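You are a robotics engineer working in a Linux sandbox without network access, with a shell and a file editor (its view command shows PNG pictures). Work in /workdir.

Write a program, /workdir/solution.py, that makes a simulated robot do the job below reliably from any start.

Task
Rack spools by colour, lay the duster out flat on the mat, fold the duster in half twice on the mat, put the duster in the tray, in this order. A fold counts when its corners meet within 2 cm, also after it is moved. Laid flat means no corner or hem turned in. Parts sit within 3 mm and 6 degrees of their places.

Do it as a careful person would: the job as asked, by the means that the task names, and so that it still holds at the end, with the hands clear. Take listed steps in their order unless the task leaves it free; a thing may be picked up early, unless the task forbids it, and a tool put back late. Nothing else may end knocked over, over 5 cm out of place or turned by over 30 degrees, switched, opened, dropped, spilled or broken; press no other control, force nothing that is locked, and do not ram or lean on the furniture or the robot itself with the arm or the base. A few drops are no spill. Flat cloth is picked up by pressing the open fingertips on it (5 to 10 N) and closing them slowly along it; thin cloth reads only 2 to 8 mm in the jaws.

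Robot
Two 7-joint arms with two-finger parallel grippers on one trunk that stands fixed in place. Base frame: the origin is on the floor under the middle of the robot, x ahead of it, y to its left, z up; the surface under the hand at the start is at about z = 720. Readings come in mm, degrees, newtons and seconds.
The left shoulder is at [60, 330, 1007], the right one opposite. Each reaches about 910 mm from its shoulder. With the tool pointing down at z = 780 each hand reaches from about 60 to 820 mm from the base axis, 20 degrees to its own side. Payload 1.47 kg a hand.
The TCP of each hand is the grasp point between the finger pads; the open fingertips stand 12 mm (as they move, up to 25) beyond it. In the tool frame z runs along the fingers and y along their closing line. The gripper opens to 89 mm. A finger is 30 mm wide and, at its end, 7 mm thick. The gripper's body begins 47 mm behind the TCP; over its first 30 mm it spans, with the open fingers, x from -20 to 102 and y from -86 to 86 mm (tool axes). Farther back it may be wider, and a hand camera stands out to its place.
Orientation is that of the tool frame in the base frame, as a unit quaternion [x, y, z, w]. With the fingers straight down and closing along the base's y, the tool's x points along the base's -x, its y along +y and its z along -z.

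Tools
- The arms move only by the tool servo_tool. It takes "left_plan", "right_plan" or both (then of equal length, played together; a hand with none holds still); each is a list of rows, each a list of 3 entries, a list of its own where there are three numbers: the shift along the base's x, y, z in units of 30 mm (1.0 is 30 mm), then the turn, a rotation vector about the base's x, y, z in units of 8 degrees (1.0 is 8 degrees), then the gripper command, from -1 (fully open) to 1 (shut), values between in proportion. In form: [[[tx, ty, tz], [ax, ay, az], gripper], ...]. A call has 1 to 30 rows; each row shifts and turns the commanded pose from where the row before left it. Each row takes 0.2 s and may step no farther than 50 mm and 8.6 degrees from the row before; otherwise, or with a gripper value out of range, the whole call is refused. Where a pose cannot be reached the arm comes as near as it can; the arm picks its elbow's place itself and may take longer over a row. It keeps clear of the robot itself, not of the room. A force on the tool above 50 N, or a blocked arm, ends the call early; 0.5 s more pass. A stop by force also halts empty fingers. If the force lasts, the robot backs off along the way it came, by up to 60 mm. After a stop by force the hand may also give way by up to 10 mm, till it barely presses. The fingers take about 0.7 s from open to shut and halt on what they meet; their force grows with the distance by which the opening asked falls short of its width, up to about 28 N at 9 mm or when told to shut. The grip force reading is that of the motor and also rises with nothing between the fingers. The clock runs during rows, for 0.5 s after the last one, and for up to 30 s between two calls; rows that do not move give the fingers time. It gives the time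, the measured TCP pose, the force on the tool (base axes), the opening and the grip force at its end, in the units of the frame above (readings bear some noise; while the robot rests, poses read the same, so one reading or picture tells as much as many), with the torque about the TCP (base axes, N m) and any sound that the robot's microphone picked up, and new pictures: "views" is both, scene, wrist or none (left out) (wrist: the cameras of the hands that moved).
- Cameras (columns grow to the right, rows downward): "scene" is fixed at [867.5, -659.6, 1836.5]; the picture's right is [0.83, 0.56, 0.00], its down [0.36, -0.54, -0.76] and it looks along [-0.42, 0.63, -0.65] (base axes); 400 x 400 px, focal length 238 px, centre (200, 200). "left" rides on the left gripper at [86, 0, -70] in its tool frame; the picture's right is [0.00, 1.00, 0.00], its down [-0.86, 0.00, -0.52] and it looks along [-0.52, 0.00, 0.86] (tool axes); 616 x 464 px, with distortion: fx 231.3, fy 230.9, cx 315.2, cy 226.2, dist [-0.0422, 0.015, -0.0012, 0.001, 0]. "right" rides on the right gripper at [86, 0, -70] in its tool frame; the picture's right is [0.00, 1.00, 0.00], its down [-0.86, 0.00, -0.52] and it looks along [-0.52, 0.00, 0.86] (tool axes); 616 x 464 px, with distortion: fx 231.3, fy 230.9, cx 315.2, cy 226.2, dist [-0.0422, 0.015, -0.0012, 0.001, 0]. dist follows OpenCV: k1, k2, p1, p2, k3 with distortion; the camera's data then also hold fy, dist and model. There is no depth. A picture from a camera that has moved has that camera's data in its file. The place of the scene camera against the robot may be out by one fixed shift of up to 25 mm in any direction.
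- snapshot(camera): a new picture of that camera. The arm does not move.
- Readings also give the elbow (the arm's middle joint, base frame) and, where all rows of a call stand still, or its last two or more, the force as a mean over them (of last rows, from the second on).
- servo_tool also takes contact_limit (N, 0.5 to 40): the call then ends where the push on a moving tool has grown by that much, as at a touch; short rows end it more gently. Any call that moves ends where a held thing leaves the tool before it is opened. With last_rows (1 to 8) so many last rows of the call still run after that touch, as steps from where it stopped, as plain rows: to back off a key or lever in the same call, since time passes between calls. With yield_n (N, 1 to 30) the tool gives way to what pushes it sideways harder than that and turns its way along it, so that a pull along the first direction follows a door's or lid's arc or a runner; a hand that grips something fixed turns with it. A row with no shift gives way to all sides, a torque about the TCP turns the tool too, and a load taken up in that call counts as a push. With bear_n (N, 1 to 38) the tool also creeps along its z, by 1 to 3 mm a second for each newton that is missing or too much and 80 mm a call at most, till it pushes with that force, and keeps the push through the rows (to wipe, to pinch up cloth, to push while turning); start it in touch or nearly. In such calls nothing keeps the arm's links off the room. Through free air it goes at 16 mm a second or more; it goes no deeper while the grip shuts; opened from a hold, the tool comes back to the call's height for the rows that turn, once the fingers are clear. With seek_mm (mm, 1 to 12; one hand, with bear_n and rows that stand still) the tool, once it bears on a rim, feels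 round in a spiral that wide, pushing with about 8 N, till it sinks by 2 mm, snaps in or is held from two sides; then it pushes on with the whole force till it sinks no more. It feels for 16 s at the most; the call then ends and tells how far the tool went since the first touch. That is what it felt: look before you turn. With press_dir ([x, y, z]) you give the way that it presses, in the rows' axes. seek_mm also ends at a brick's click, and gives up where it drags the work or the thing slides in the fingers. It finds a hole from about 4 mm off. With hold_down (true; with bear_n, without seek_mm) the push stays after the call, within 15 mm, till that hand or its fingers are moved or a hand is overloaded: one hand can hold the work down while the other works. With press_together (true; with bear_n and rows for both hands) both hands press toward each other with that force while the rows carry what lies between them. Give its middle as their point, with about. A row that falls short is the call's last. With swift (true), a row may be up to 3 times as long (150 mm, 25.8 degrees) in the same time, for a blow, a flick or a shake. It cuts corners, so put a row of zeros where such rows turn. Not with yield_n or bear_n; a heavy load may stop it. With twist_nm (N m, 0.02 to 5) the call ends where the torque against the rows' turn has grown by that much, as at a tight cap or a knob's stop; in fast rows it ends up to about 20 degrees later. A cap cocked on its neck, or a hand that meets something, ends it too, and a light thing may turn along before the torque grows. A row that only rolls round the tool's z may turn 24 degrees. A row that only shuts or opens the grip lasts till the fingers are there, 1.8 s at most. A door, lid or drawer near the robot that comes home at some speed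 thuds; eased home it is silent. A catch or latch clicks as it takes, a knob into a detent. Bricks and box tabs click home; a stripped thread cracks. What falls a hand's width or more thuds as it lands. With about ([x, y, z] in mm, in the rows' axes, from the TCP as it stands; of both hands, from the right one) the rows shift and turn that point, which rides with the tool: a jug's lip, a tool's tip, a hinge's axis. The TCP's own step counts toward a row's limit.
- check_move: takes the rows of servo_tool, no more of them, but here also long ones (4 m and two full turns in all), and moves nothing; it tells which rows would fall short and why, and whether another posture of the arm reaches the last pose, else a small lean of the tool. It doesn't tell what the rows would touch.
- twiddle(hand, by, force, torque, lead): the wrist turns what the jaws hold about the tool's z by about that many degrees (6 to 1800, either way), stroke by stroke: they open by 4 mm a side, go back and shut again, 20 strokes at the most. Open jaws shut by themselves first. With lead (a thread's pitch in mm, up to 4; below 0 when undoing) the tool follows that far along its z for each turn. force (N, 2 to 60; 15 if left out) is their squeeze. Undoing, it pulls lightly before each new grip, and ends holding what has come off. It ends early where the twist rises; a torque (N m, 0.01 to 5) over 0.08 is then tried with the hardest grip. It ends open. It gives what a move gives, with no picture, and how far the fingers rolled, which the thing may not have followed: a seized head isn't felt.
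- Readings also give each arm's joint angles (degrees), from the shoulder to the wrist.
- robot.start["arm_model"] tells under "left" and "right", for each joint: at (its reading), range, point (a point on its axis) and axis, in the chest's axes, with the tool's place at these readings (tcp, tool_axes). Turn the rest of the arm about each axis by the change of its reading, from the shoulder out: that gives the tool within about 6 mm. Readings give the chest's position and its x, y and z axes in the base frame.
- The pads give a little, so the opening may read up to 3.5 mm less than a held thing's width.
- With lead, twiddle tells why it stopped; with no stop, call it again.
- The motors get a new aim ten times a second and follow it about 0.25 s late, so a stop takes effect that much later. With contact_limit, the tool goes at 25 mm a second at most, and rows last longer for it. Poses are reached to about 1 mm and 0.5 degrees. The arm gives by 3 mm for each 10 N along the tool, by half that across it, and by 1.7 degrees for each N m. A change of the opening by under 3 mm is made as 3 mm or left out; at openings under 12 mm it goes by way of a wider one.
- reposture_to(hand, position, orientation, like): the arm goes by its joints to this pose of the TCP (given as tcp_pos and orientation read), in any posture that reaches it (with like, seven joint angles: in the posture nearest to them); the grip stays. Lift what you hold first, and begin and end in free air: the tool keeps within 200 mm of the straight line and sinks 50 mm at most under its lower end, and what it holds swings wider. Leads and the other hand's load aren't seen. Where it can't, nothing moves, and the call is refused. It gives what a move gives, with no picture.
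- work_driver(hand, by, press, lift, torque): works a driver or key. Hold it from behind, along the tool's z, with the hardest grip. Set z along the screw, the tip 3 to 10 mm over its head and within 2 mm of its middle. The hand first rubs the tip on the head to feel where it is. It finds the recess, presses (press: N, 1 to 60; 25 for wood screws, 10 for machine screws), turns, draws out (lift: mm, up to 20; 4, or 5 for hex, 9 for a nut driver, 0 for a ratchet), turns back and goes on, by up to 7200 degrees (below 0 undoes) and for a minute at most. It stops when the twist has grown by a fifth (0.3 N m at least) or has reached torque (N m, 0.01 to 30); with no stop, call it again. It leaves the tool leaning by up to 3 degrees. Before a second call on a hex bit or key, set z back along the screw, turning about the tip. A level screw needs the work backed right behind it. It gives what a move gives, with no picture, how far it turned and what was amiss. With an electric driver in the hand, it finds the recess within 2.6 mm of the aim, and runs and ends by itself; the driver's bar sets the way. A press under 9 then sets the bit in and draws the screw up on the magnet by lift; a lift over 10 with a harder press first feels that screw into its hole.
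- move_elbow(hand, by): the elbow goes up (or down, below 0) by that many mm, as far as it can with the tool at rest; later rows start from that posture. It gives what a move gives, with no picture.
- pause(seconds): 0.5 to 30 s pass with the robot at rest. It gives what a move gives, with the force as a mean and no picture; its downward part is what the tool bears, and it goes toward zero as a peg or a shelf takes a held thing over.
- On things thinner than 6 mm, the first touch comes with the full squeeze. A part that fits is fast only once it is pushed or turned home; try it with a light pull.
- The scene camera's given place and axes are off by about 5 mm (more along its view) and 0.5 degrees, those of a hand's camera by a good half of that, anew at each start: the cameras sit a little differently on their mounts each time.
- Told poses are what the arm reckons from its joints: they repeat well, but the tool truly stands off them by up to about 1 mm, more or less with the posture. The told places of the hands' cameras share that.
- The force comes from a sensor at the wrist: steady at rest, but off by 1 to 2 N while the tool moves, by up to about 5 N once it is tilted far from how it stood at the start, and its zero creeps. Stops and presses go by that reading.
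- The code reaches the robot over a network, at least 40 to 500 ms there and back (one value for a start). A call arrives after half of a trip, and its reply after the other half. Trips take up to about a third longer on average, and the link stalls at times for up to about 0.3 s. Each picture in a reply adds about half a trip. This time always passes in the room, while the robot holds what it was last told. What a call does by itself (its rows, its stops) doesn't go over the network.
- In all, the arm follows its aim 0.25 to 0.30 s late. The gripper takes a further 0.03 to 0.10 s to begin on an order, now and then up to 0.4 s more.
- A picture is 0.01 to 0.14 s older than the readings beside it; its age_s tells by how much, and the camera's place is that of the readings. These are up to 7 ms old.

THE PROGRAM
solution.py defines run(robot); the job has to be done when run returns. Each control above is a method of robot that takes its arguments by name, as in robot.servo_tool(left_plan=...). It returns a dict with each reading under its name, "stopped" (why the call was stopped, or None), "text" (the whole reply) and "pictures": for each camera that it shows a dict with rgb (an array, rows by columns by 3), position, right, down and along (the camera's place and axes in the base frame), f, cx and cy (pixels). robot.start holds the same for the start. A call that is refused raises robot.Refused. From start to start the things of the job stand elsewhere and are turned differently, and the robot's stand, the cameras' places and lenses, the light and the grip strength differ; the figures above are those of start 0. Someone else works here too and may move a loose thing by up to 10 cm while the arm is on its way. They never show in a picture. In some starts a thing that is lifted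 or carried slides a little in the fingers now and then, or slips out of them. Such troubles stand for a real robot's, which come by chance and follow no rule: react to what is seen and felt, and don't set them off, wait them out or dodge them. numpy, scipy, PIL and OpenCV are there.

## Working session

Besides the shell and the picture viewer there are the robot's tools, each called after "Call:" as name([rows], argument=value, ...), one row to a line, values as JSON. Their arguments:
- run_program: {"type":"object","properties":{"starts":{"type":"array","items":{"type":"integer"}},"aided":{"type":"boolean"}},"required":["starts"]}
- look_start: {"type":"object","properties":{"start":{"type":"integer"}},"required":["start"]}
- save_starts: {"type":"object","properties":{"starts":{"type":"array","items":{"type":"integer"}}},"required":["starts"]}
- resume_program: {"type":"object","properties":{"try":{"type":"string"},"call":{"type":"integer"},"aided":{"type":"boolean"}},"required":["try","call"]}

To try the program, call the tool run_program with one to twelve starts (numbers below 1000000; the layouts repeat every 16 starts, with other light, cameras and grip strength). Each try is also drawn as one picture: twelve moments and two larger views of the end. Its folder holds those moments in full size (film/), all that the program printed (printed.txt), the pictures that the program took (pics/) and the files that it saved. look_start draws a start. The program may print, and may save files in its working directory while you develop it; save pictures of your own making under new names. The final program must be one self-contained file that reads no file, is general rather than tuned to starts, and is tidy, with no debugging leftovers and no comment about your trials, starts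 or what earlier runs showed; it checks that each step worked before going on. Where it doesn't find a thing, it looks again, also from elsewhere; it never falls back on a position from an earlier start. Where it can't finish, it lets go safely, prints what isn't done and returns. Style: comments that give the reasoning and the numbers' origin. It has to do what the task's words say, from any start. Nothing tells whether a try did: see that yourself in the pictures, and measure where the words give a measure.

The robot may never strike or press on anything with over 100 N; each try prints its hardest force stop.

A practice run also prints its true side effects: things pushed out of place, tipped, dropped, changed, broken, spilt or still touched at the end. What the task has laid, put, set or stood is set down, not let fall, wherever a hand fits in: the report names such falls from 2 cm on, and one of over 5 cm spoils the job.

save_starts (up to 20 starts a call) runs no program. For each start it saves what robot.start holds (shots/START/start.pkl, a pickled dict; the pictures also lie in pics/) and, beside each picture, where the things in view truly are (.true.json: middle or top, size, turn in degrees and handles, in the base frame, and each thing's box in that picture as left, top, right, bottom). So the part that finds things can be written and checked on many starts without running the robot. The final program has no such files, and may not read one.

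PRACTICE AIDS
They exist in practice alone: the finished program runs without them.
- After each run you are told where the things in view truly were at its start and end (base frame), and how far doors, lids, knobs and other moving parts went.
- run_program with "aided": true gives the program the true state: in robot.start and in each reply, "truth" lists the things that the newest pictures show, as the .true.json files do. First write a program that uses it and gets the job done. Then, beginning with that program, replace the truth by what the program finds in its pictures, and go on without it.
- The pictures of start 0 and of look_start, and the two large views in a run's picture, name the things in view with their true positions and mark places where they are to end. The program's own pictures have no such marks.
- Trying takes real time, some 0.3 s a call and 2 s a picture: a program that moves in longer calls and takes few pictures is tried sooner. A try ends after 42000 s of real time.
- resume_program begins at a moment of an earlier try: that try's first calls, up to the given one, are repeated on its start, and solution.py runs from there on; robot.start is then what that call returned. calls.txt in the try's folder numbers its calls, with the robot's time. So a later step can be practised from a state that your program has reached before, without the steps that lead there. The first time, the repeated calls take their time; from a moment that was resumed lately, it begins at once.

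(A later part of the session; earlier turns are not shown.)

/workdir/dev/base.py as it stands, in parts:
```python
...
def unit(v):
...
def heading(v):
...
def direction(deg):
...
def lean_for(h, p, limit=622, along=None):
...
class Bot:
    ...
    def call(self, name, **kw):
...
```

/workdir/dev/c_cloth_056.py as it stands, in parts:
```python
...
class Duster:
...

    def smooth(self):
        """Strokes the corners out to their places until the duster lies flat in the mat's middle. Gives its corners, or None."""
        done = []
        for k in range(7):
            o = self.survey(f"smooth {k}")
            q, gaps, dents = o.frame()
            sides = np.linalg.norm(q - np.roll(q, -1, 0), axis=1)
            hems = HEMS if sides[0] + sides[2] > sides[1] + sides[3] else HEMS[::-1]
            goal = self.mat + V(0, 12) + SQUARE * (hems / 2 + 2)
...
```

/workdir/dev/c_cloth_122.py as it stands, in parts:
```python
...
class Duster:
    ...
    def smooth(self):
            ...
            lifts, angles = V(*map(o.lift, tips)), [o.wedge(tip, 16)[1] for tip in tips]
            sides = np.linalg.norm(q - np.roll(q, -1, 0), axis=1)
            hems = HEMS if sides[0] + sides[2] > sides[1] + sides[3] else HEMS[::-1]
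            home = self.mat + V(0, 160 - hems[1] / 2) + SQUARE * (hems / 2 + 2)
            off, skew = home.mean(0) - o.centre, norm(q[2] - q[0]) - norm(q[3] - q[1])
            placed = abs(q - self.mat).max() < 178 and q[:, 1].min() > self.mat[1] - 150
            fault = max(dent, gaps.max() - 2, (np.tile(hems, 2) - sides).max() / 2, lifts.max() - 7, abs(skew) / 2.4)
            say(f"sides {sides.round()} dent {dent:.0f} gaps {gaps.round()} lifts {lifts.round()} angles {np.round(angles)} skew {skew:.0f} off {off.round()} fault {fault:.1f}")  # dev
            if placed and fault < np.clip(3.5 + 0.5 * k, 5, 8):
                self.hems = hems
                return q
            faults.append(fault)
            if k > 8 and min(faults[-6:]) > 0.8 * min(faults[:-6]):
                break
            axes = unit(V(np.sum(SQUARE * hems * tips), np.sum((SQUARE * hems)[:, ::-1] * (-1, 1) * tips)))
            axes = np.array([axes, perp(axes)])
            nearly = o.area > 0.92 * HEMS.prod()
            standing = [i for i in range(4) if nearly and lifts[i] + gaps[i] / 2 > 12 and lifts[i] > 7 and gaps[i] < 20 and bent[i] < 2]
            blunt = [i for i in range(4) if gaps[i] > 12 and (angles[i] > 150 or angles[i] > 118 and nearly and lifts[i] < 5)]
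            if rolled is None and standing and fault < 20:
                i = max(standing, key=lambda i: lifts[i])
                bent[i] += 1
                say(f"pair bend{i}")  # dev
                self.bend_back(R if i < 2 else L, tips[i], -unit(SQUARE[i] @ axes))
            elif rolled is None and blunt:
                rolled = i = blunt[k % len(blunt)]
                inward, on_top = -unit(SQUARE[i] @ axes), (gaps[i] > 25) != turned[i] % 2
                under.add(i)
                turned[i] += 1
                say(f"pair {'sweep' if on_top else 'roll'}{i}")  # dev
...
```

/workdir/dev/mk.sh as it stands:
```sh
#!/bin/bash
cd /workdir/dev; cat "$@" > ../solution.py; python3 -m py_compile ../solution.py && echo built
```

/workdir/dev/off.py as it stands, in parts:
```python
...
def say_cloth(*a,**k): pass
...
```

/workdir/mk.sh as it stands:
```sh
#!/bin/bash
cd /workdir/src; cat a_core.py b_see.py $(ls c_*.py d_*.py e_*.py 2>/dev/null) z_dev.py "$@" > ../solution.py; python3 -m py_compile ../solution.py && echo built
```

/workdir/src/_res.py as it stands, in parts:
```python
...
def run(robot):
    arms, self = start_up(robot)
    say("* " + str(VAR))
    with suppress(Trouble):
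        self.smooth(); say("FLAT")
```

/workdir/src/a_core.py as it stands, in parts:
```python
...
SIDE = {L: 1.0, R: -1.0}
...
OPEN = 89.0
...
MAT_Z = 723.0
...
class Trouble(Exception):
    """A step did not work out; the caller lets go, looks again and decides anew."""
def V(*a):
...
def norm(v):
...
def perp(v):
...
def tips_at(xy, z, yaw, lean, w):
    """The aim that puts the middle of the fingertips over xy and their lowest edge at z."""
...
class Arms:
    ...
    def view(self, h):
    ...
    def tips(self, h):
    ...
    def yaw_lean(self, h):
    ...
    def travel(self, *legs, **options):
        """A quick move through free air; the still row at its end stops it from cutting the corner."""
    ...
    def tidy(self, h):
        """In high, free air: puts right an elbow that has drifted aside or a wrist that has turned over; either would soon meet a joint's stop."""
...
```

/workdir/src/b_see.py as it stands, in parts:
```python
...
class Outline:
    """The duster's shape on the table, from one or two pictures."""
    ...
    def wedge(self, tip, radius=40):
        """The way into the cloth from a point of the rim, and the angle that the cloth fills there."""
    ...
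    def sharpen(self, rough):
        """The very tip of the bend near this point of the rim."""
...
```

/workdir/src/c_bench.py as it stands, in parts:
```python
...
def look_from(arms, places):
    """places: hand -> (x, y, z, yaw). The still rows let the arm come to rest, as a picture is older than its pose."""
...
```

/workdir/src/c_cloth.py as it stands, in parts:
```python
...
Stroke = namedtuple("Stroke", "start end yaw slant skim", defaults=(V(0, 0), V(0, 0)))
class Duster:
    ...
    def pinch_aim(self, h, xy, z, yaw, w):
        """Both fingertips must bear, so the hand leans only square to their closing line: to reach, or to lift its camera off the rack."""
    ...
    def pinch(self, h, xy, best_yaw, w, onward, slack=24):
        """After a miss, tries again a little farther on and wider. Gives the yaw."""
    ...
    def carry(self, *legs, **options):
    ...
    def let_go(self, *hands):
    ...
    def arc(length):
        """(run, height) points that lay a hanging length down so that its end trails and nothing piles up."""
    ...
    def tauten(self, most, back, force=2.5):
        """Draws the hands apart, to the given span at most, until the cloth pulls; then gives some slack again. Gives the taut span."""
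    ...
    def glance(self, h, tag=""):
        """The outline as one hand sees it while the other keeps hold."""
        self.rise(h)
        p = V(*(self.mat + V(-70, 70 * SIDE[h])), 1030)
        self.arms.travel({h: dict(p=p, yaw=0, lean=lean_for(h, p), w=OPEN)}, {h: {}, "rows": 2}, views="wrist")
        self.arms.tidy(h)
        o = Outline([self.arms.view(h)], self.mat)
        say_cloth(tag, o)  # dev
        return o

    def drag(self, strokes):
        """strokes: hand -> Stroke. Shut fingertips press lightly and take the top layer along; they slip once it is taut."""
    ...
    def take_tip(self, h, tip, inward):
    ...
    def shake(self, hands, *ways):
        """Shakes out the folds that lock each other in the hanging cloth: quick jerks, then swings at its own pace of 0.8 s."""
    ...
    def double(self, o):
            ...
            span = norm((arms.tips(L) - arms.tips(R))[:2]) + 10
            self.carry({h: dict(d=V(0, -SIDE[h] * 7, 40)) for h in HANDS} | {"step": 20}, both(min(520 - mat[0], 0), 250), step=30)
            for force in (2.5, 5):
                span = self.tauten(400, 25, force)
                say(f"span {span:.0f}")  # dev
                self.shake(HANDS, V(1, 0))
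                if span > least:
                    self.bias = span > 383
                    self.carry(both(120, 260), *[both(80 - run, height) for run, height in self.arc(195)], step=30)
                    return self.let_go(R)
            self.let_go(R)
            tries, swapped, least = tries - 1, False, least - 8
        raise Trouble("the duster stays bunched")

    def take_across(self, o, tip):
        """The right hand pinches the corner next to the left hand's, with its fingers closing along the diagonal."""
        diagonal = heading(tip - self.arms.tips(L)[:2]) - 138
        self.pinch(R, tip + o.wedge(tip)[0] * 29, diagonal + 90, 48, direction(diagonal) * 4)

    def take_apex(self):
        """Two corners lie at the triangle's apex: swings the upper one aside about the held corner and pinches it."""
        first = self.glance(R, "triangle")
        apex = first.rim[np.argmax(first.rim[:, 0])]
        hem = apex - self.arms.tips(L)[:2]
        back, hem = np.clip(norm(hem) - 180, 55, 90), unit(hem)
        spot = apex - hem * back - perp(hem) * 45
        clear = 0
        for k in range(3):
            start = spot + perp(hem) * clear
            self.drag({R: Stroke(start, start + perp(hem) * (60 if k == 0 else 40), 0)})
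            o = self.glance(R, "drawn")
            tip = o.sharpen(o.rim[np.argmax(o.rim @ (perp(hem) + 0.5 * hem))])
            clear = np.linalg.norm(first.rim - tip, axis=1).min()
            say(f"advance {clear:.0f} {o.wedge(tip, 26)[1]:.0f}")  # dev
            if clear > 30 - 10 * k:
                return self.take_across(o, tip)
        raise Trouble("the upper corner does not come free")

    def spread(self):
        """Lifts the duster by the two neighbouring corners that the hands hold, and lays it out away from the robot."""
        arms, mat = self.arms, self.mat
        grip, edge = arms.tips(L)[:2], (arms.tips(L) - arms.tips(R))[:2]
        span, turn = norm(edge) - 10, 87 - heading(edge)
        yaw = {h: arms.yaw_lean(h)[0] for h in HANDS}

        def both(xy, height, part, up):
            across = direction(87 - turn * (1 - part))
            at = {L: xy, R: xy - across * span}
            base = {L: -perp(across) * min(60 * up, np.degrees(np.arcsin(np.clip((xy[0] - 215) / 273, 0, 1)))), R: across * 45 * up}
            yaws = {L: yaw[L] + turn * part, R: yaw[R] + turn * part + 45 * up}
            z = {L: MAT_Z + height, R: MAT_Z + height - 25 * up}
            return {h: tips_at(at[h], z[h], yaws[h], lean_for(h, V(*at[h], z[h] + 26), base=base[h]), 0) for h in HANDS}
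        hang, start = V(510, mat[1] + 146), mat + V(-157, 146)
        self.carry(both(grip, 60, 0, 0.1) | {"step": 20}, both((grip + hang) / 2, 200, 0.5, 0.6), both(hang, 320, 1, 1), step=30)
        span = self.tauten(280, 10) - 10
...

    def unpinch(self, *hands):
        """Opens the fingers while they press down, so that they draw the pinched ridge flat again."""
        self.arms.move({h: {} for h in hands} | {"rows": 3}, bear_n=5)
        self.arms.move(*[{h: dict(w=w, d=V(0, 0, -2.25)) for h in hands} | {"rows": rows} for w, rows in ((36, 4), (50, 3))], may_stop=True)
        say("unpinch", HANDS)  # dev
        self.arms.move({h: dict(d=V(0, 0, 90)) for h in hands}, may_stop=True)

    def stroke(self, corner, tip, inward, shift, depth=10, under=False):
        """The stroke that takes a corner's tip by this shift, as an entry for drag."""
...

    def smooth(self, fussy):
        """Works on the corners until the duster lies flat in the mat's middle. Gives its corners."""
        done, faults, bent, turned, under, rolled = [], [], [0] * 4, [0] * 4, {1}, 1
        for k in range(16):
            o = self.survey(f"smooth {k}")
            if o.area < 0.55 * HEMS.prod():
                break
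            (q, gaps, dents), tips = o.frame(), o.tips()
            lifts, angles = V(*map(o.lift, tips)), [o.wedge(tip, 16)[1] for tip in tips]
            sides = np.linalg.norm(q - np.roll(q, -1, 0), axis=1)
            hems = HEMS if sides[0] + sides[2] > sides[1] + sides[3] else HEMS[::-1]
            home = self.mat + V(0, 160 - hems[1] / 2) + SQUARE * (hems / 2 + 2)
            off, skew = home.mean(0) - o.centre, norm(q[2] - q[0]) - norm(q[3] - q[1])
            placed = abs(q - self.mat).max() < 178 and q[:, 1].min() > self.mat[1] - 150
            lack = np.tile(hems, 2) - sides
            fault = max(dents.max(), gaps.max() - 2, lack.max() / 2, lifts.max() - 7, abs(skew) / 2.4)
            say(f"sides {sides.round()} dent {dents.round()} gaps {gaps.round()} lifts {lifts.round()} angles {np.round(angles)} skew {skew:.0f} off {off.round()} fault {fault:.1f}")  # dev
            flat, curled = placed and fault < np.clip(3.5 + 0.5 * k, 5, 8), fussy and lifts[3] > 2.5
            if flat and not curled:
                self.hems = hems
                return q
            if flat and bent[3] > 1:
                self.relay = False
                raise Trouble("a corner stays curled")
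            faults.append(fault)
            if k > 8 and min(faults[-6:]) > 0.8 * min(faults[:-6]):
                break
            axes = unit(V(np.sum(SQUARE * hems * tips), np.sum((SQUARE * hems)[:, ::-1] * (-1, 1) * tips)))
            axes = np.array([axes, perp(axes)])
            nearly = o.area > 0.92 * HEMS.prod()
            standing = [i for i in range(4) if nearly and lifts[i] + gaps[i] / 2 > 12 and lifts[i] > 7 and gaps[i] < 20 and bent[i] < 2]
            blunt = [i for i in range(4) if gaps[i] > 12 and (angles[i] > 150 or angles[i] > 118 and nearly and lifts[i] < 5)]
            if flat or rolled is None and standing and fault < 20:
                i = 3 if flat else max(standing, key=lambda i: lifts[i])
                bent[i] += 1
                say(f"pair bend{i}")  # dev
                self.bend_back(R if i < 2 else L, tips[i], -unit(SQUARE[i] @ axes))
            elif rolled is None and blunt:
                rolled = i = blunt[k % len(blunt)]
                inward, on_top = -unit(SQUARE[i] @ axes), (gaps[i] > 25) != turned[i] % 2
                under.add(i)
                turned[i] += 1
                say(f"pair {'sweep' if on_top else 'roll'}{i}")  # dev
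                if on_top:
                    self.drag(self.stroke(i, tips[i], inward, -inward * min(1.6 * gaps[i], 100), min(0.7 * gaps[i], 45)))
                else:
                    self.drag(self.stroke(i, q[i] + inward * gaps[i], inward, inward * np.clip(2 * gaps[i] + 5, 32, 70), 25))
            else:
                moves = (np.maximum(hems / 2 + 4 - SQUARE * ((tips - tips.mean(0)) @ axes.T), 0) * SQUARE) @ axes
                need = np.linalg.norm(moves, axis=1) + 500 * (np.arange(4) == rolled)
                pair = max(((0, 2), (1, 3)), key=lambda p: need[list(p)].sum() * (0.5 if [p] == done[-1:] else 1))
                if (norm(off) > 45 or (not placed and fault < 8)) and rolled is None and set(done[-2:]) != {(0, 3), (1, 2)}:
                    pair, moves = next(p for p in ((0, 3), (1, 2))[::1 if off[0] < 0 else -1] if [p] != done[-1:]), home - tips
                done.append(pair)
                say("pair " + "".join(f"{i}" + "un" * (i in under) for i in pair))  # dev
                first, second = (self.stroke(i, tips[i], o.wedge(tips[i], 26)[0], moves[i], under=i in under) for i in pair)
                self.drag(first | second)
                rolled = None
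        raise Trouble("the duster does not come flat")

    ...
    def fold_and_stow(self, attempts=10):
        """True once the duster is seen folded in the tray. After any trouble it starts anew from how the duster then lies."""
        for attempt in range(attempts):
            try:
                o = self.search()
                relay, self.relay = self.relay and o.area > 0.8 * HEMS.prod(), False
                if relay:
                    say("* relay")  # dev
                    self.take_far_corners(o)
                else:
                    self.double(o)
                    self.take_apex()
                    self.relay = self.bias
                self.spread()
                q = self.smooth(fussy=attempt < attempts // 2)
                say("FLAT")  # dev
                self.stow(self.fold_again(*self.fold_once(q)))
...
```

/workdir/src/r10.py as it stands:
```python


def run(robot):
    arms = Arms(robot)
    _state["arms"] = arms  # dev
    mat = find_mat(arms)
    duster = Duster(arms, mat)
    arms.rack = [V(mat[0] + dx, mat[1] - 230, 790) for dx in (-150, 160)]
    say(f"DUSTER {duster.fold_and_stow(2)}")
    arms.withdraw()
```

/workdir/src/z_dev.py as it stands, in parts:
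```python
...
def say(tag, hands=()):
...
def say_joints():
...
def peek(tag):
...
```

View /workdir/dev/v/a.png

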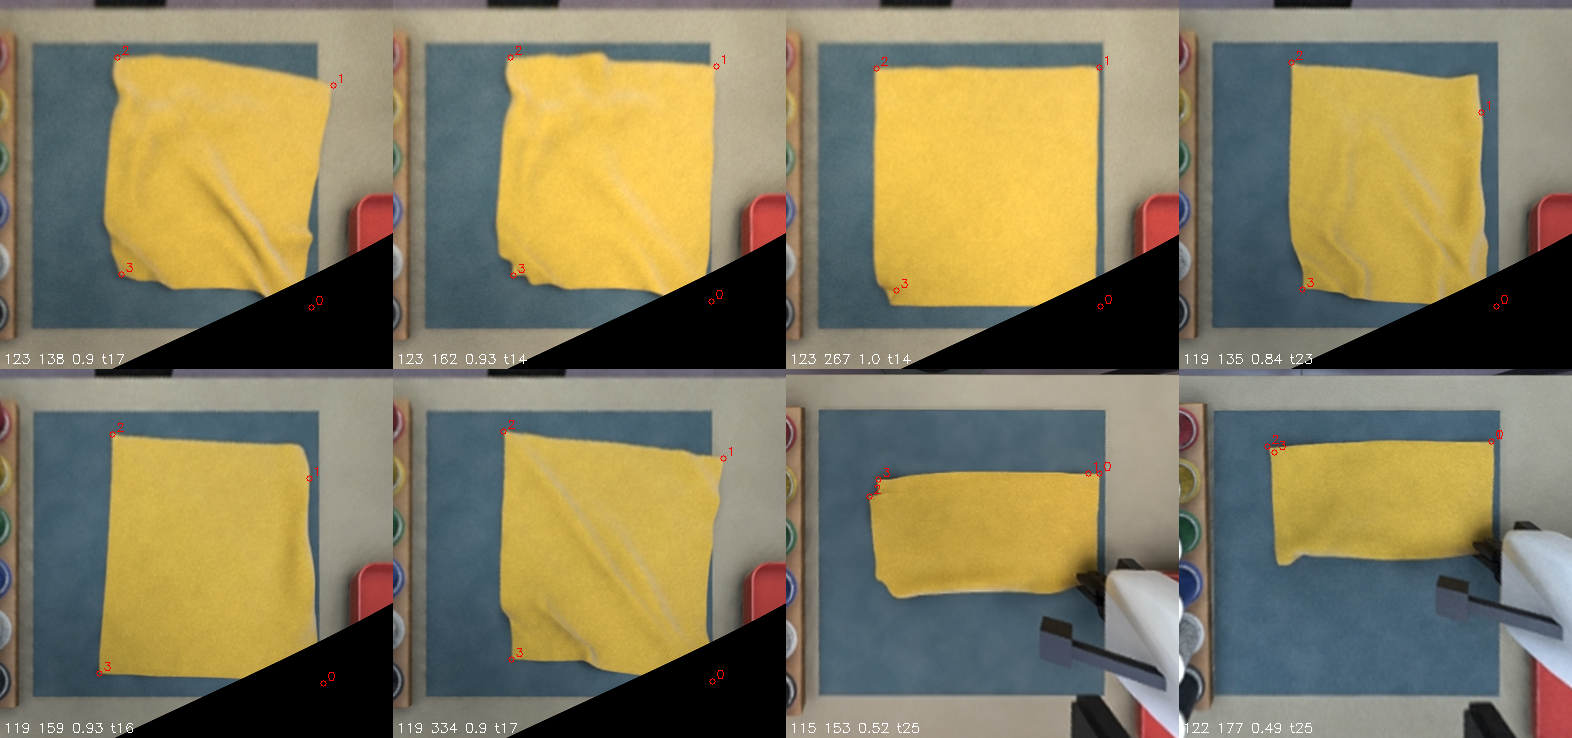

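```bash
cd /workdir && cp src/c_cloth.py dev/c_cloth_137.py && python3 - <<'P'
p='src/c_cloth.py'; s=open(p).read()
def rep(a,b):
    global s
    assert s.count(a)==1,(s.count(a),a)
    s=s.replace(a,b)
rep('''        p = V(*(self.mat + V(-70, 70 * SIDE[h])), 1030)
        self.arms.travel({h: dict(p=p, yaw=0, lean=lean_for(h, p), w=OPEN)}, {h: {}, "rows": 2}, views="wrist")
        self.arms.tidy(h)
        o = Outline([self.arms.view(h)], self.mat)
''','''        o = Outline(look_from(self.arms, {h: (*(self.mat + V(-70, 70 * SIDE[h])), 1030, 0)}), self.mat)
''')
rep('''                    self.carry(both(120, 260), *[both(80 - run, height) for run, height in self.arc(195)], step=30)
                    return self.let_go(R)
''','''                    far = min(80, 680 - mat[0])
                    self.carry(both(far + 40, 260), *[both(far - run, height) for run, height in self.arc(195)], step=30)
                    return self.let_go(L)
''')
a=s.index('    def take_across('); b=s.index('    def unpinch(')
s=s[:a]+'''    def take_across(self, o, tip):
        """The left hand pinches the corner next to the right hand's, with its fingers closing along the diagonal."""
        diagonal = heading(tip - self.arms.tips(R)[:2]) + 138
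        self.pinch(L, tip + o.wedge(tip)[0] * 29, diagonal - 90, 48, direction(diagonal) * 4)

    def take_apex(self):
        """Two corners lie at the triangle's apex: swings the upper one aside about the held corner and pinches it."""
        first = self.glance(L, "triangle")
        apex = first.rim[np.argmax(first.rim[:, 0])]
        hem = apex - self.arms.tips(R)[:2]
        back, hem, out = np.clip(norm(hem) - 180, 55, 90), unit(hem), -perp(unit(hem))
        spot = apex - hem * back - out * 45
        clear = 0
        for k in range(3):
            start = spot + out * clear
            self.drag({L: Stroke(start, start + out * (60 if k == 0 else 40), 180)})
            o = self.glance(L, "drawn")
            tip = o.sharpen(o.rim[np.argmax(o.rim @ (out + 0.5 * hem))])
            clear = np.linalg.norm(first.rim - tip, axis=1).min()
            say(f"advance {clear:.0f} {o.wedge(tip, 26)[1]:.0f}")  # dev
            if clear > 30 - 10 * k:
                return self.take_across(o, tip)
        raise Trouble("the upper corner does not come free")

    def spread(self):
        """Lifts the duster by the two neighbouring corners that the hands hold, and lays it out away from the robot."""
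        arms, mat = self.arms, self.mat
        grip, edge = arms.tips(R)[:2], (arms.tips(L) - arms.tips(R))[:2]
        span, turn = norm(edge) - 10, 93 - heading(edge)
        yaw = {h: arms.yaw_lean(h)[0] for h in HANDS}

        def both(xy, height, part, up):
            across = direction(93 - turn * (1 - part))
            at = {R: xy, L: xy + across * span}
            base = {R: -perp(across) * min(60 * up, np.degrees(np.arcsin(np.clip((xy[0] - 215) / 273, 0, 1)))), L: -across * 45 * up}
            yaws = {R: yaw[R] + turn * part, L: yaw[L] + turn * part - 45 * up}
            z = {R: MAT_Z + height, L: MAT_Z + height - 25 * up}
            return {h: tips_at(at[h], z[h], yaws[h], lean_for(h, V(*at[h], z[h] + 26), base=base[h]), 0) for h in HANDS}
        hang, start = V(510, mat[1] - 100), mat + V(-157, -100)
        self.carry(both(grip, 60, 0, 0.1) | {"step": 20}, both((grip + hang) / 2, 200, 0.5, 0.6), both(hang, 320, 1, 1), step=30)
        span = self.tauten(280, 10) - 10
        self.shake(HANDS, V(1, 0))
        arms.call("snapshot", camera="scene"); say_cloth("hanging"); say_joints()  # dev
        self.carry(both(start, 290, 1, 1), {h: {} for h in HANDS} | {"rows": 4})
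        legs = []
        for run, height in ((0, 262), (22, 225), (80, 190), (150, 155), (215, 112), (265, 62), (295, 15)):
            up = height / 270
            legs.append(both(start + V(run, 0), height, 1, up) | {L: both(start + V(run * 0.95, 0), max(height, 20), 1, up)[L]})
        self.carry(*legs, step=30)
        self.carry({h: self.pinch_aim(h, arms.tips(h)[:2], MAT_Z + 3, yaw[h] + turn, 0) for h in HANDS}, step=9)
        peek("laid")  # dev
        self.unpinch(L, R)

    def take_far_corners(self, o):
        right, left = o.tips()[1:3]
        self.take_tip(R, right, o.wedge(right)[0])
        self.take_across(o, left)

'''+s[b:]
rep("[0] * 4, [0] * 4, {1}, 1","[0] * 4, [0] * 4, {2}, 2")
rep("def smooth(self, fussy):","def smooth(self):")
rep('''            flat, curled = placed and fault < np.clip(3.5 + 0.5 * k, 5, 8), fussy and lifts[3] > 2.5
            if flat and not curled:
                self.hems = hems
                return q
            if flat and bent[3] > 1:
                self.relay = False
                raise Trouble("a corner stays curled")
''','''            if placed and fault < np.clip(3.5 + 0.5 * k, 5, 8):
                self.hems = hems
                return q
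''')
rep('''            if flat or rolled is None and standing and fault < 20:
                i = 3 if flat else max(standing, key=lambda i: lifts[i])
''','''            if rolled is None and standing and fault < 20:
                i = max(standing, key=lambda i: lifts[i])
''')
rep("self.smooth(fussy=attempt < attempts // 2)","self.smooth()")
rep("angles[i] > 118 and nearly and lifts[i] < 5)]","angles[i] > 118 and nearly)]")
rep("(gaps[i] > 25) != turned[i] % 2","(gaps[i] > 25 or lifts[i] > 5) != turned[i] % 2")
rep('''                first, second = (self.stroke(i, tips[i], o.wedge(tips[i], 26)[0], moves[i], under=i in under) for i in pair)
''','''                depths = 10 - 7 * (gaps > 12) * (done.count(pair) % 2 == 0)
                first, second = (self.stroke(i, tips[i], o.wedge(tips[i], 26)[0], moves[i], depths[i], i in under) for i in pair)
''')
open(p,'w').write(s)
P
sed -i 's/fold_and_stow(2)/fold_and_stow(1)/' src/r10.py; ./mk.sh r10.py
```

```text
built
```

Call:
run_program(starts=[128,129,130,131,132,133,134,135,136,137,138,139], aided=true)

```text
start 128: the program ran to its end; ended at 500 s after 175 calls; force stops 0; side effects: none; picture: runs/138_start128/film.png
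truly, at the start (base frame, mm): spool middle [555.0, -374.0, 746.0], turned -101.0 degrees; spool middle [434.0, -334.0, 746.0], turned -98.0 degrees; spool middle [573.0, -455.0, 746.0], turned 7.0 degrees; spool middle [548.0, -297.0, 746.0], turned 128.0 degrees; spool middle [487.0, -427.0, 746.0], turned 179.0 degrees; spool middle [679.0, -333.0, 746.0], turned 95.0 degrees; duster middle [516.0, 349.0, 737.0], its own corners [[547.0, 467.0, 721.0], [516.0, 372.0, 720.0], [438.0, 277.0, 721.0], [550.0, 338.0, 721.0]], 26% lying open; mat top [600.0, 25.0, 723.0], turned -90.0 degrees; duster tray top [730.0, 350.0, 724.0], turned -90.0 degrees; tray middle [730.0, 350.0, 731.0], turned -90.0 degrees; spool rack middle [605.0, -205.0, 749.0], turned -90.0 degrees
truly, at the end (base frame, mm): spool middle [555.0, -374.0, 746.0], turned -101.0 degrees; spool middle [434.0, -334.0, 746.0], turned -98.0 degrees; spool middle [573.0, -455.0, 746.0], turned 7.0 degrees; spool middle [548.0, -297.0, 746.0], turned 128.0 degrees; spool middle [487.0, -427.0, 746.0], turned 179.0 degrees; spool middle [679.0, -333.0, 746.0], turned 95.0 degrees; duster middle [737.0, 354.0, 730.0], its own corners [[671.0, 283.0, 726.0], [671.0, 283.0, 725.0], [672.0, 285.0, 725.0], [668.0, 304.0, 729.0]], 24% lying open; mat top [600.0, 25.0, 723.0], turned -90.0 degrees; duster tray top [726.0, 354.0, 724.0], turned -88.0 degrees; tray middle [726.0, 354.0, 731.0], turned -88.0 degrees; magnifying glass middle [785.0, 672.0, 729.0], turned -70.0 degrees; spool rack middle [605.0, -205.0, 749.0], turned -90.0 degrees; mug middle [915.0, 642.0, 767.0], turned -50.0 degrees

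start 129: the program ran to its end; ended at 349 s after 146 calls; force stops 0; side effects: none; picture: runs/138_start129/film.png
truly, at the start (base frame, mm): spool middle [497.0, -447.0, 746.0], turned 165.0 degrees; spool middle [385.0, -355.0, 746.0], turned -16.0 degrees; spool middle [783.0, -370.0, 746.0], turned -13.0 degrees; spool middle [495.0, -372.0, 746.0], turned -16.0 degrees; spool middle [385.0, -494.0, 746.0], turned 31.0 degrees; spool middle [656.0, -367.0, 746.0], turned 25.0 degrees; duster middle [410.0, 348.0, 737.0], its own corners [[468.0, 441.0, 721.0], [402.0, 365.0, 721.0], [420.0, 306.0, 767.0], [471.0, 401.0, 721.0]], 31% lying open; mat top [550.0, -25.0, 723.0], turned -90.0 degrees; duster tray top [680.0, 300.0, 724.0], turned -90.0 degrees; blue shorts middle [554.0, -798.0, 740.0], its own corners (two of the hem, then the upper outer ends) [[616.0, -874.0, 751.0], [516.0, -805.0, 721.0], [619.0, -786.0, 722.0], [592.0, -893.0, 730.0]], the middle of its top edge [664.0, -854.0, 723.0], 25% lying open; tray middle [680.0, 300.0, 731.0], turned -90.0 degrees
truly, at the end (base frame, mm): spool middle [497.0, -447.0, 746.0], turned 165.0 degrees; spool middle [385.0, -355.0, 746.0], turned -16.0 degrees; spool middle [783.0, -370.0, 746.0], turned -13.0 degrees; spool middle [495.0, -372.0, 746.0], turned -16.0 degrees; spool middle [385.0, -494.0, 746.0], turned 31.0 degrees; spool middle [656.0, -367.0, 746.0], turned 25.0 degrees; duster middle [543.0, -33.0, 724.0], its own corners [[415.0, 108.0, 738.0], [438.0, -148.0, 727.0], [670.0, -180.0, 724.0], [686.0, 112.0, 725.0]], 98% lying open; mat top [550.0, -25.0, 723.0], turned -90.0 degrees; duster tray top [680.0, 300.0, 724.0], turned -90.0 degrees; spool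 rack middle [555.0, -255.0, 749.0], turned -90.0 degrees; tray middle [680.0, 300.0, 731.0], turned -90.0 degrees

start 130: the program ran to its end; ended at 459 s after 184 calls; force stops 0; side effects: none; picture: runs/138_start130/film.png
truly, at the start (base frame, mm): spool middle [562.0, -565.0, 746.0], turned 124.0 degrees; spool middle [540.0, -404.0, 746.0], turned 77.0 degrees; spool middle [751.0, -514.0, 746.0], turned 25.0 degrees; spool middle [634.0, -402.0, 746.0], turned 117.0 degrees; spool middle [551.0, -484.0, 746.0], turned 31.0 degrees; spool middle [758.0, -404.0, 746.0], turned -158.0 degrees; duster middle [507.0, 302.0, 739.0], its own corners [[547.0, 394.0, 721.0], [494.0, 308.0, 721.0], [549.0, 285.0, 727.0], [549.0, 359.0, 721.0]], 28% lying open; mat top [650.0, -75.0, 723.0], turned -90.0 degrees; duster tray top [780.0, 250.0, 724.0], turned -90.0 degrees; tray middle [780.0, 250.0, 731.0], turned -90.0 degrees
truly, at the end (base frame, mm): spool middle [562.0, -565.0, 746.0], turned 124.0 degrees; spool middle [540.0, -404.0, 746.0], turned 77.0 degrees; spool middle [751.0, -514.0, 746.0], turned 25.0 degrees; spool middle [634.0, -402.0, 746.0], turned 117.0 degrees; spool middle [551.0, -484.0, 746.0], turned 31.0 degrees; spool middle [758.0, -404.0, 746.0], turned -158.0 degrees; duster middle [685.0, -35.0, 724.0], its own corners [[529.0, 78.0, 724.0], [805.0, 96.0, 724.0], [834.0, -153.0, 729.0], [554.0, -190.0, 724.0]], 95% lying open; mat top [650.0, -75.0, 723.0], turned -90.0 degrees; duster tray top [780.0, 250.0, 724.0], turned -90.0 degrees; spool rack middle [655.0, -305.0, 749.0], turned -90.0 degrees; tray middle [780.0, 250.0, 731.0], turned -90.0 degrees

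start 131: the program ran to its end; ended at 161 s after 59 calls; force stops 0; side effects: none; picture: runs/138_start131/film.png
truly, at the start (base frame, mm): spool middle [563.0, -403.0, 746.0], turned -93.0 degrees; spool middle [347.0, -368.0, 746.0], turned 15.0 degrees; spool middle [748.0, -323.0, 746.0], turned -6.0 degrees; spool middle [472.0, -347.0, 746.0], turned -165.0 degrees; spool middle [420.0, -489.0, 746.0], turned -128.0 degrees; spool middle [665.0, -339.0, 746.0], turned 116.0 degrees; duster middle [406.0, 361.0, 737.0], its own corners [[440.0, 469.0, 721.0], [406.0, 383.0, 720.0], [395.0, 326.0, 755.0], [460.0, 416.0, 721.0]], 24% lying open; mat top [500.0, -25.0, 723.0], turned -90.0 degrees; duster tray top [630.0, 300.0, 724.0], turned -90.0 degrees; tray middle [630.0, 300.0, 731.0], turned -90.0 degrees; blue shorts middle [504.0, -798.0, 740.0], its own corners (two of the hem, then the upper outer ends) [[566.0, -874.0, 751.0], [466.0, -805.0, 721.0], [569.0, -786.0, 722.0], [542.0, -893.0, 730.0]], the middle of its top edge [614.0, -854.0, 723.0], 25% lying open; spool rack middle [505.0, -255.0, 749.0], turned -90.0 degrees
truly, at the end (base frame, mm): spool middle [563.0, -403.0, 746.0], turned -93.0 degrees; spool middle [347.0, -368.0, 746.0], turned 15.0 degrees; spool middle [748.0, -323.0, 746.0], turned -6.0 degrees; spool middle [472.0, -347.0, 746.0], turned -165.0 degrees; spool middle [420.0, -489.0, 746.0], turned -128.0 degrees; spool middle [665.0, -339.0, 746.0], turned 116.0 degrees; duster middle [385.0, 3.0, 728.0], its own corners [[373.0, 205.0, 733.0], [498.0, -25.0, 733.0], [373.0, -200.0, 728.0], [473.0, 20.0, 724.0]], 38% lying open; mat top [500.0, -25.0, 723.0], turned -90.0 degrees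; duster tray top [630.0, 300.0, 724.0], turned -90.0 degrees; spool rack middle [505.0, -255.0, 749.0], turned -90.0 degrees; tray middle [630.0, 300.0, 731.0], turned -90.0 degrees

start 132: the program ran to its end; ended at 362 s after 151 calls; force stops 0; side effects: none; picture: runs/138_start132/film.png
truly, at the start (base frame, mm): spool middle [510.0, -461.0, 746.0], turned 159.0 degrees; spool middle [386.0, -313.0, 746.0], turned -1.0 degrees; spool middle [672.0, -303.0, 746.0], turned -86.0 degrees; spool middle [484.0, -289.0, 746.0], turned 120.0 degrees; spool middle [366.0, -381.0, 746.0], turned 179.0 degrees; spool middle [589.0, -316.0, 746.0], turned 19.0 degrees; duster middle [408.0, 374.0, 735.0], its own corners [[455.0, 475.0, 721.0], [380.0, 384.0, 721.0], [398.0, 354.0, 762.0], [457.0, 437.0, 721.0]], 29% lying open; mat top [500.0, 25.0, 723.0], turned -90.0 degrees; duster tray top [630.0, 350.0, 724.0], turned -90.0 degrees; spool rack middle [505.0, -205.0, 749.0], turned -90.0 degrees; tray middle [630.0, 350.0, 731.0], turned -90.0 degrees
truly, at the end (base frame, mm): spool middle [510.0, -461.0, 746.0], turned 159.0 degrees; spool middle [386.0, -313.0, 746.0], turned -1.0 degrees; spool middle [672.0, -303.0, 746.0], turned -86.0 degrees; spool middle [484.0, -289.0, 746.0], turned 120.0 degrees; spool middle [366.0, -381.0, 746.0], turned 179.0 degrees; spool middle [589.0, -316.0, 746.0], turned 19.0 degrees; duster middle [637.0, 352.0, 729.0], its own corners [[570.0, 282.0, 729.0], [564.0, 285.0, 727.0], [562.0, 282.0, 726.0], [570.0, 306.0, 730.0]], 26% lying open; mat top [500.0, 25.0, 723.0], turned -90.0 degrees; duster tray top [630.0, 350.0, 724.0], turned -90.0 degrees; tray middle [630.0, 350.0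, 731.0], turned -90.0 degrees; spool rack middle [505.0, -205.0, 749.0], turned -90.0 degrees; magnifying glass middle [685.0, 672.0, 729.0], turned -70.0 degrees; mug middle [815.0, 642.0, 767.0], turned -50.0 degrees

start 133: the program ran to its end; ended at 333 s after 134 calls; force stops 0; side effects: none; picture: runs/138_start133/film.png
truly, at the start (base frame, mm): spool middle [522.0, -315.0, 746.0], turned -111.0 degrees; spool middle [424.0, -279.0, 746.0], turned -122.0 degrees; spool middle [685.0, -358.0, 746.0], turned -49.0 degrees; spool middle [543.0, -240.0, 746.0], turned 153.0 degrees; spool middle [435.0, -370.0, 746.0], turned -135.0 degrees; spool middle [701.0, -268.0, 746.0], turned 61.0 degrees; duster middle [481.0, 428.0, 734.0], its own corners [[506.0, 545.0, 721.0], [475.0, 458.0, 720.0], [448.0, 404.0, 741.0], [557.0, 490.0, 721.0]], 31% lying open; mat top [600.0, 75.0, 723.0], turned -90.0 degrees; duster tray top [730.0, 400.0, 724.0], turned -90.0 degrees; blue shorts middle [604.0, -698.0, 740.0], its own corners (two of the hem, then the upper outer ends) [[666.0, -774.0, 751.0], [566.0, -705.0, 721.0], [669.0, -686.0, 722.0], [642.0, -793.0, 730.0]], the middle of its top edge [714.0, -754.0, 723.0], 25% lying open
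truly, at the end (base frame, mm): spool middle [522.0, -315.0, 746.0], turned -111.0 degrees; spool middle [424.0, -279.0, 746.0], turned -122.0 degrees; spool middle [685.0, -358.0, 746.0], turned -49.0 degrees; spool middle [543.0, -240.0, 746.0], turned 153.0 degrees; spool middle [435.0, -370.0, 746.0], turned -135.0 degrees; spool middle [701.0, -268.0, 746.0], turned 61.0 degrees; duster middle [737.0, 404.0, 730.0], its own corners [[678.0, 325.0, 726.0], [676.0, 326.0, 726.0], [677.0, 324.0, 725.0], [670.0, 358.0, 732.0]], 25% lying open; mat top [600.0, 75.0, 723.0], turned -90.0 degrees; duster tray top [730.0, 400.0, 724.0], turned -90.0 degrees; tray middle [730.0, 400.0, 731.0], turned -90.0 degrees; spool rack middle [605.0, -155.0, 749.0], turned -90.0 degrees; mug middle [915.0, 692.0, 767.0], turned -50.0 degrees

start 134: the program ran to its end; ended at 113 s after 48 calls; force stops 0; side effects: none; picture: runs/138_start134/film.png
truly, at the start (base frame, mm): spool middle [538.0, -297.0, 746.0], turned 76.0 degrees; spool middle [386.0, -131.0, 746.0], turned 117.0 degrees; spool middle [701.0, -138.0, 746.0], turned -4.0 degrees; spool middle [538.0, -93.0, 746.0], turned -4.0 degrees; spool middle [434.0, -238.0, 746.0], turned 172.0 degrees; spool middle [615.0, -104.0, 746.0], turned -5.0 degrees; duster middle [411.0, 517.0, 736.0], its own corners [[448.0, 635.0, 721.0], [405.0, 545.0, 721.0], [372.0, 500.0, 722.0], [468.0, 520.0, 721.0]], 27% lying open; mat top [550.0, 225.0, 723.0], turned -90.0 degrees; duster tray top [680.0, 550.0, 724.0], turned -90.0 degrees; spool rack middle [555.0, -5.0, 749.0], turned -90.0 degrees; tray middle [680.0, 550.0, 731.0], turned -90.0 degrees
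truly, at the end (base frame, mm): spool middle [538.0, -297.0, 746.0], turned 76.0 degrees; spool middle [386.0, -131.0, 746.0], turned 117.0 degrees; spool middle [701.0, -138.0, 746.0], turned -4.0 degrees; spool middle [538.0, -93.0, 746.0], turned -4.0 degrees; spool middle [434.0, -238.0, 746.0], turned 172.0 degrees; spool middle [615.0, -104.0, 746.0], turned -5.0 degrees; duster middle [524.0, 235.0, 734.0], its own corners [[495.0, 397.0, 731.0], [496.0, 162.0, 725.0], [465.0, 100.0, 730.0], [573.0, 283.0, 734.0]], 27% lying open; mat top [550.0, 225.0, 723.0], turned -90.0 degrees; duster tray top [680.0, 550.0, 724.0], turned -90.0 degrees; spool rack middle [555.0, -5.0, 749.0], turned -90.0 degrees; tray middle [680.0, 550.0, 731.0], turned -90.0 degrees

start 135: the program ran to its end; ended at 369 s after 128 calls; force stops 0; side effects: none; picture: runs/138_start135/film.png
truly, at the start (base frame, mm): spool middle [483.0, -452.0, 746.0], turned 108.0 degrees; spool middle [353.0, -293.0, 746.0], turned 57.0 degrees; spool middle [713.0, -294.0, 746.0], turned 6.0 degrees; spool middle [509.0, -341.0, 746.0], turned 80.0 degrees; spool middle [339.0, -384.0, 746.0], turned -34.0 degrees; spool middle [633.0, -335.0, 746.0], turned -97.0 degrees; duster middle [392.0, 336.0, 736.0], its own corners [[381.0, 451.0, 721.0], [368.0, 342.0, 721.0], [392.0, 291.0, 771.0], [406.0, 389.0, 721.0]], 31% lying open; mat top [500.0, 25.0, 723.0], turned -90.0 degrees; duster tray top [630.0, 350.0, 724.0], turned -90.0 degrees; blue shorts middle [504.0, -748.0, 740.0], its own corners (two of the hem, then the upper outer ends) [[566.0, -824.0, 751.0], [466.0, -755.0, 721.0], [569.0, -736.0, 722.0], [542.0, -843.0, 730.0]], the middle of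 its top edge [614.0, -804.0, 723.0], 25% lying open; tray middle [630.0, 350.0, 731.0], turned -90.0 degrees
truly, at the end (base frame, mm): spool middle [483.0, -452.0, 746.0], turned 108.0 degrees; spool middle [353.0, -293.0, 746.0], turned 57.0 degrees; spool middle [713.0, -294.0, 746.0], turned 6.0 degrees; spool middle [509.0, -341.0, 746.0], turned 80.0 degrees; spool middle [339.0, -384.0, 746.0], turned -34.0 degrees; spool middle [633.0, -335.0, 746.0], turned -97.0 degrees; duster middle [627.0, 358.0, 730.0], its own corners [[585.0, 273.0, 733.0], [578.0, 285.0, 728.0], [578.0, 279.0, 726.0], [581.0, 275.0, 726.0]], 25% lying open; mat top [500.0, 25.0, 723.0], turned -90.0 degrees; duster tray top [630.0, 350.0, 724.0], turned -90.0 degrees; tray middle [630.0, 350.0, 731.0], turned -90.0 degrees; magnifying glass middle [685.0, 672.0, 729.0], turned -70.0 degrees; spool rack middle [505.0, -205.0, 749.0], turned -90.0 degrees; mug middle [815.0, 642.0, 767.0], turned -50.0 degrees

start 136: the program ran to its end; ended at 355 s after 118 calls; force stops 0; side effects: none; picture: runs/138_start136/film.png
truly, at the start (base frame, mm): spool middle [644.0, -417.0, 746.0], turned -157.0 degrees; spool middle [454.0, -283.0, 746.0], turned 86.0 degrees; spool middle [756.0, -411.0, 746.0], turned -52.0 degrees; spool middle [586.0, -322.0, 746.0], turned -12.0 degrees; spool middle [454.0, -362.0, 746.0], turned -89.0 degrees; spool middle [745.0, -305.0, 746.0], turned 12.0 degrees; duster middle [458.0, 367.0, 737.0], its own corners [[512.0, 455.0, 721.0], [474.0, 385.0, 721.0], [469.0, 346.0, 742.0], [512.0, 395.0, 721.0]], 29% lying open; mat top [600.0, 25.0, 723.0], turned -90.0 degrees; duster tray top [730.0, 350.0, 724.0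], turned -90.0 degrees; spool rack middle [605.0, -205.0, 749.0], turned -90.0 degrees
truly, at the end (base frame, mm): spool middle [644.0, -417.0, 746.0], turned -157.0 degrees; spool middle [454.0, -283.0, 746.0], turned 86.0 degrees; spool middle [756.0, -411.0, 746.0], turned -52.0 degrees; spool middle [586.0, -322.0, 746.0], turned -12.0 degrees; spool middle [454.0, -362.0, 746.0], turned -89.0 degrees; spool middle [745.0, -305.0, 746.0], turned 12.0 degrees; duster middle [736.0, 341.0, 727.0], its own corners [[686.0, 258.0, 727.0], [682.0, 264.0, 725.0], [678.0, 266.0, 725.0], [684.0, 262.0, 730.0]], 27% lying open; mat top [600.0, 25.0, 723.0], turned -90.0 degrees; duster tray top [730.0, 350.0, 724.0], turned -90.0 degrees; tray middle [730.0, 350.0, 731.0], turned -90.0 degrees; spool rack middle [605.0, -205.0, 749.0], turned -90.0 degrees; magnifying glass middle [785.0, 672.0, 729.0], turned -70.0 degrees; mug middle [915.0, 642.0, 767.0], turned -50.0 degrees

start 137: the program ran to its end; ended at 372 s after 143 calls; force stops 0; side effects: none; picture: runs/138_start137/film.png
truly, at the start (base frame, mm): spool middle [570.0, -417.0, 746.0], turned -19.0 degrees; spool middle [474.0, -346.0, 746.0], turned -55.0 degrees; spool middle [717.0, -467.0, 746.0], turned -45.0 degrees; spool middle [600.0, -326.0, 746.0], turned -2.0 degrees; spool middle [454.0, -445.0, 746.0], turned 10.0 degrees; spool middle [667.0, -346.0, 746.0], turned 19.0 degrees; duster middle [468.0, 258.0, 735.0], its own corners [[476.0, 380.0, 721.0], [443.0, 270.0, 721.0], [436.0, 210.0, 731.0], [517.0, 299.0, 721.0]], 33% lying open; mat top [600.0, -25.0, 723.0], turned -90.0 degrees; duster tray top [730.0, 300.0, 724.0], turned -90.0 degrees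; tray middle [730.0, 300.0, 731.0], turned -90.0 degrees; blue shorts middle [604.0, -798.0, 740.0], its own corners (two of the hem, then the upper outer ends) [[666.0, -874.0, 751.0], [566.0, -805.0, 721.0], [669.0, -786.0, 722.0], [642.0, -893.0, 730.0]], the middle of its top edge [714.0, -854.0, 723.0], 25% lying open
truly, at the end (base frame, mm): spool middle [570.0, -417.0, 746.0], turned -19.0 degrees; spool middle [474.0, -346.0, 746.0], turned -55.0 degrees; spool middle [717.0, -467.0, 746.0], turned -45.0 degrees; spool middle [600.0, -326.0, 746.0], turned -2.0 degrees; spool middle [454.0, -445.0, 746.0], turned 10.0 degrees; spool middle [667.0, -346.0, 746.0], turned 19.0 degrees; duster middle [731.0, 306.0, 731.0], its own corners [[658.0, 248.0, 728.0], [657.0, 249.0, 726.0], [656.0, 243.0, 725.0], [659.0, 261.0, 728.0]], 23% lying open; mat top [600.0, -25.0, 723.0], turned -90.0 degrees; duster tray top [728.0, 304.0, 724.0], turned -88.0 degrees; tray middle [728.0, 304.0, 731.0], turned -88.0 degrees; magnifying glass middle [785.0, 622.0, 729.0], turned -70.0 degrees; spool rack middle [605.0, -255.0, 749.0], turned -90.0 degrees; mug middle [915.0, 592.0, 767.0], turned -50.0 degrees

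start 138: the program ran to its end; ended at 377 s after 144 calls; force stops 0; side effects: none; picture: runs/138_start138/film.png
truly, at the start (base frame, mm): spool middle [609.0, -655.0, 746.0], turned 136.0 degrees; spool middle [555.0, -522.0, 746.0], turned 24.0 degrees; spool middle [749.0, -522.0, 746.0], turned -54.0 degrees; spool middle [621.0, -441.0, 746.0], turned -47.0 degrees; spool middle [431.0, -492.0, 746.0], turned 68.0 degrees; spool middle [746.0, -436.0, 746.0], turned -6.0 degrees; duster middle [477.0, 170.0, 737.0], its own corners [[490.0, 282.0, 721.0], [451.0, 180.0, 721.0], [462.0, 145.0, 766.0], [538.0, 214.0, 721.0]], 27% lying open; mat top [600.0, -125.0, 723.0], turned -90.0 degrees; duster tray top [730.0, 200.0, 724.0], turned -90.0 degrees; spool rack middle [605.0, -355.0, 749.0], turned -90.0 degrees; tray middle [730.0, 200.0, 731.0], turned -90.0 degrees
truly, at the end (base frame, mm): spool middle [609.0, -655.0, 746.0], turned 136.0 degrees; spool middle [555.0, -522.0, 746.0], turned 24.0 degrees; spool middle [749.0, -522.0, 746.0], turned -54.0 degrees; spool middle [621.0, -441.0, 746.0], turned -47.0 degrees; spool middle [431.0, -492.0, 746.0], turned 68.0 degrees; spool middle [746.0, -436.0, 746.0], turned -6.0 degrees; duster middle [742.0, 199.0, 728.0], its own corners [[689.0, 122.0, 732.0], [681.0, 123.0, 726.0], [679.0, 118.0, 725.0], [688.0, 147.0, 729.0]], 27% lying open; mat top [600.0, -125.0, 723.0], turned -90.0 degrees; duster tray top [730.0, 200.0, 724.0], turned -90.0 degrees; tray middle [730.0, 200.0, 731.0], turned -90.0 degrees; spool rack middle [605.0, -355.0, 749.0], turned -90.0 degrees

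start 139: the program ran to its end; ended at 324 s after 146 calls; force stops 0; side effects: none; picture: runs/138_start139/film.png
truly, at the start (base frame, mm): spool middle [610.0, -389.0, 746.0], turned -89.0 degrees; spool middle [414.0, -291.0, 746.0], turned -18.0 degrees; spool middle [787.0, -328.0, 746.0], turned 146.0 degrees; spool middle [569.0, -296.0, 746.0], turned -144.0 degrees; spool middle [489.0, -465.0, 746.0], turned -87.0 degrees; spool middle [681.0, -312.0, 746.0], turned 56.0 degrees; duster middle [410.0, 350.0, 736.0], its own corners [[454.0, 450.0, 721.0], [416.0, 365.0, 721.0], [423.0, 323.0, 723.0], [474.0, 393.0, 722.0]], 30% lying open; mat top [550.0, 25.0, 723.0], turned -90.0 degrees; duster tray top [680.0, 350.0, 724.0], turned -90.0 degrees; tray middle [680.0, 350.0, 731.0], turned -90.0 degrees; blue shorts middle [554.0, -748.0, 740.0], its own corners (two of the hem, then the upper outer ends) [[616.0, -824.0, 751.0], [516.0, -755.0, 721.0], [619.0, -736.0, 722.0], [592.0, -843.0, 730.0]], the middle of its top edge [664.0, -804.0, 723.0], 25% lying open
truly, at the end (base frame, mm): spool middle [610.0, -389.0, 746.0], turned -89.0 degrees; spool middle [414.0, -291.0, 746.0], turned -18.0 degrees; spool middle [787.0, -328.0, 746.0], turned 146.0 degrees; spool middle [569.0, -296.0, 746.0], turned -144.0 degrees; spool middle [489.0, -465.0, 746.0], turned -87.0 degrees; spool middle [681.0, -312.0, 746.0], turned 56.0 degrees; duster middle [524.0, -8.0, 724.0], its own corners [[396.0, 133.0, 738.0], [401.0, -133.0, 724.0], [655.0, -154.0, 724.0], [666.0, 138.0, 725.0]], 98% lying open; mat top [550.0, 25.0, 723.0], turned -90.0 degrees; duster tray top [680.0, 350.0, 724.0], turned -90.0 degrees;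 spool rack middle [555.0, -205.0, 749.0], turned -90.0 degrees; tray middle [680.0, 350.0, 731.0], turned -90.0 degrees
```

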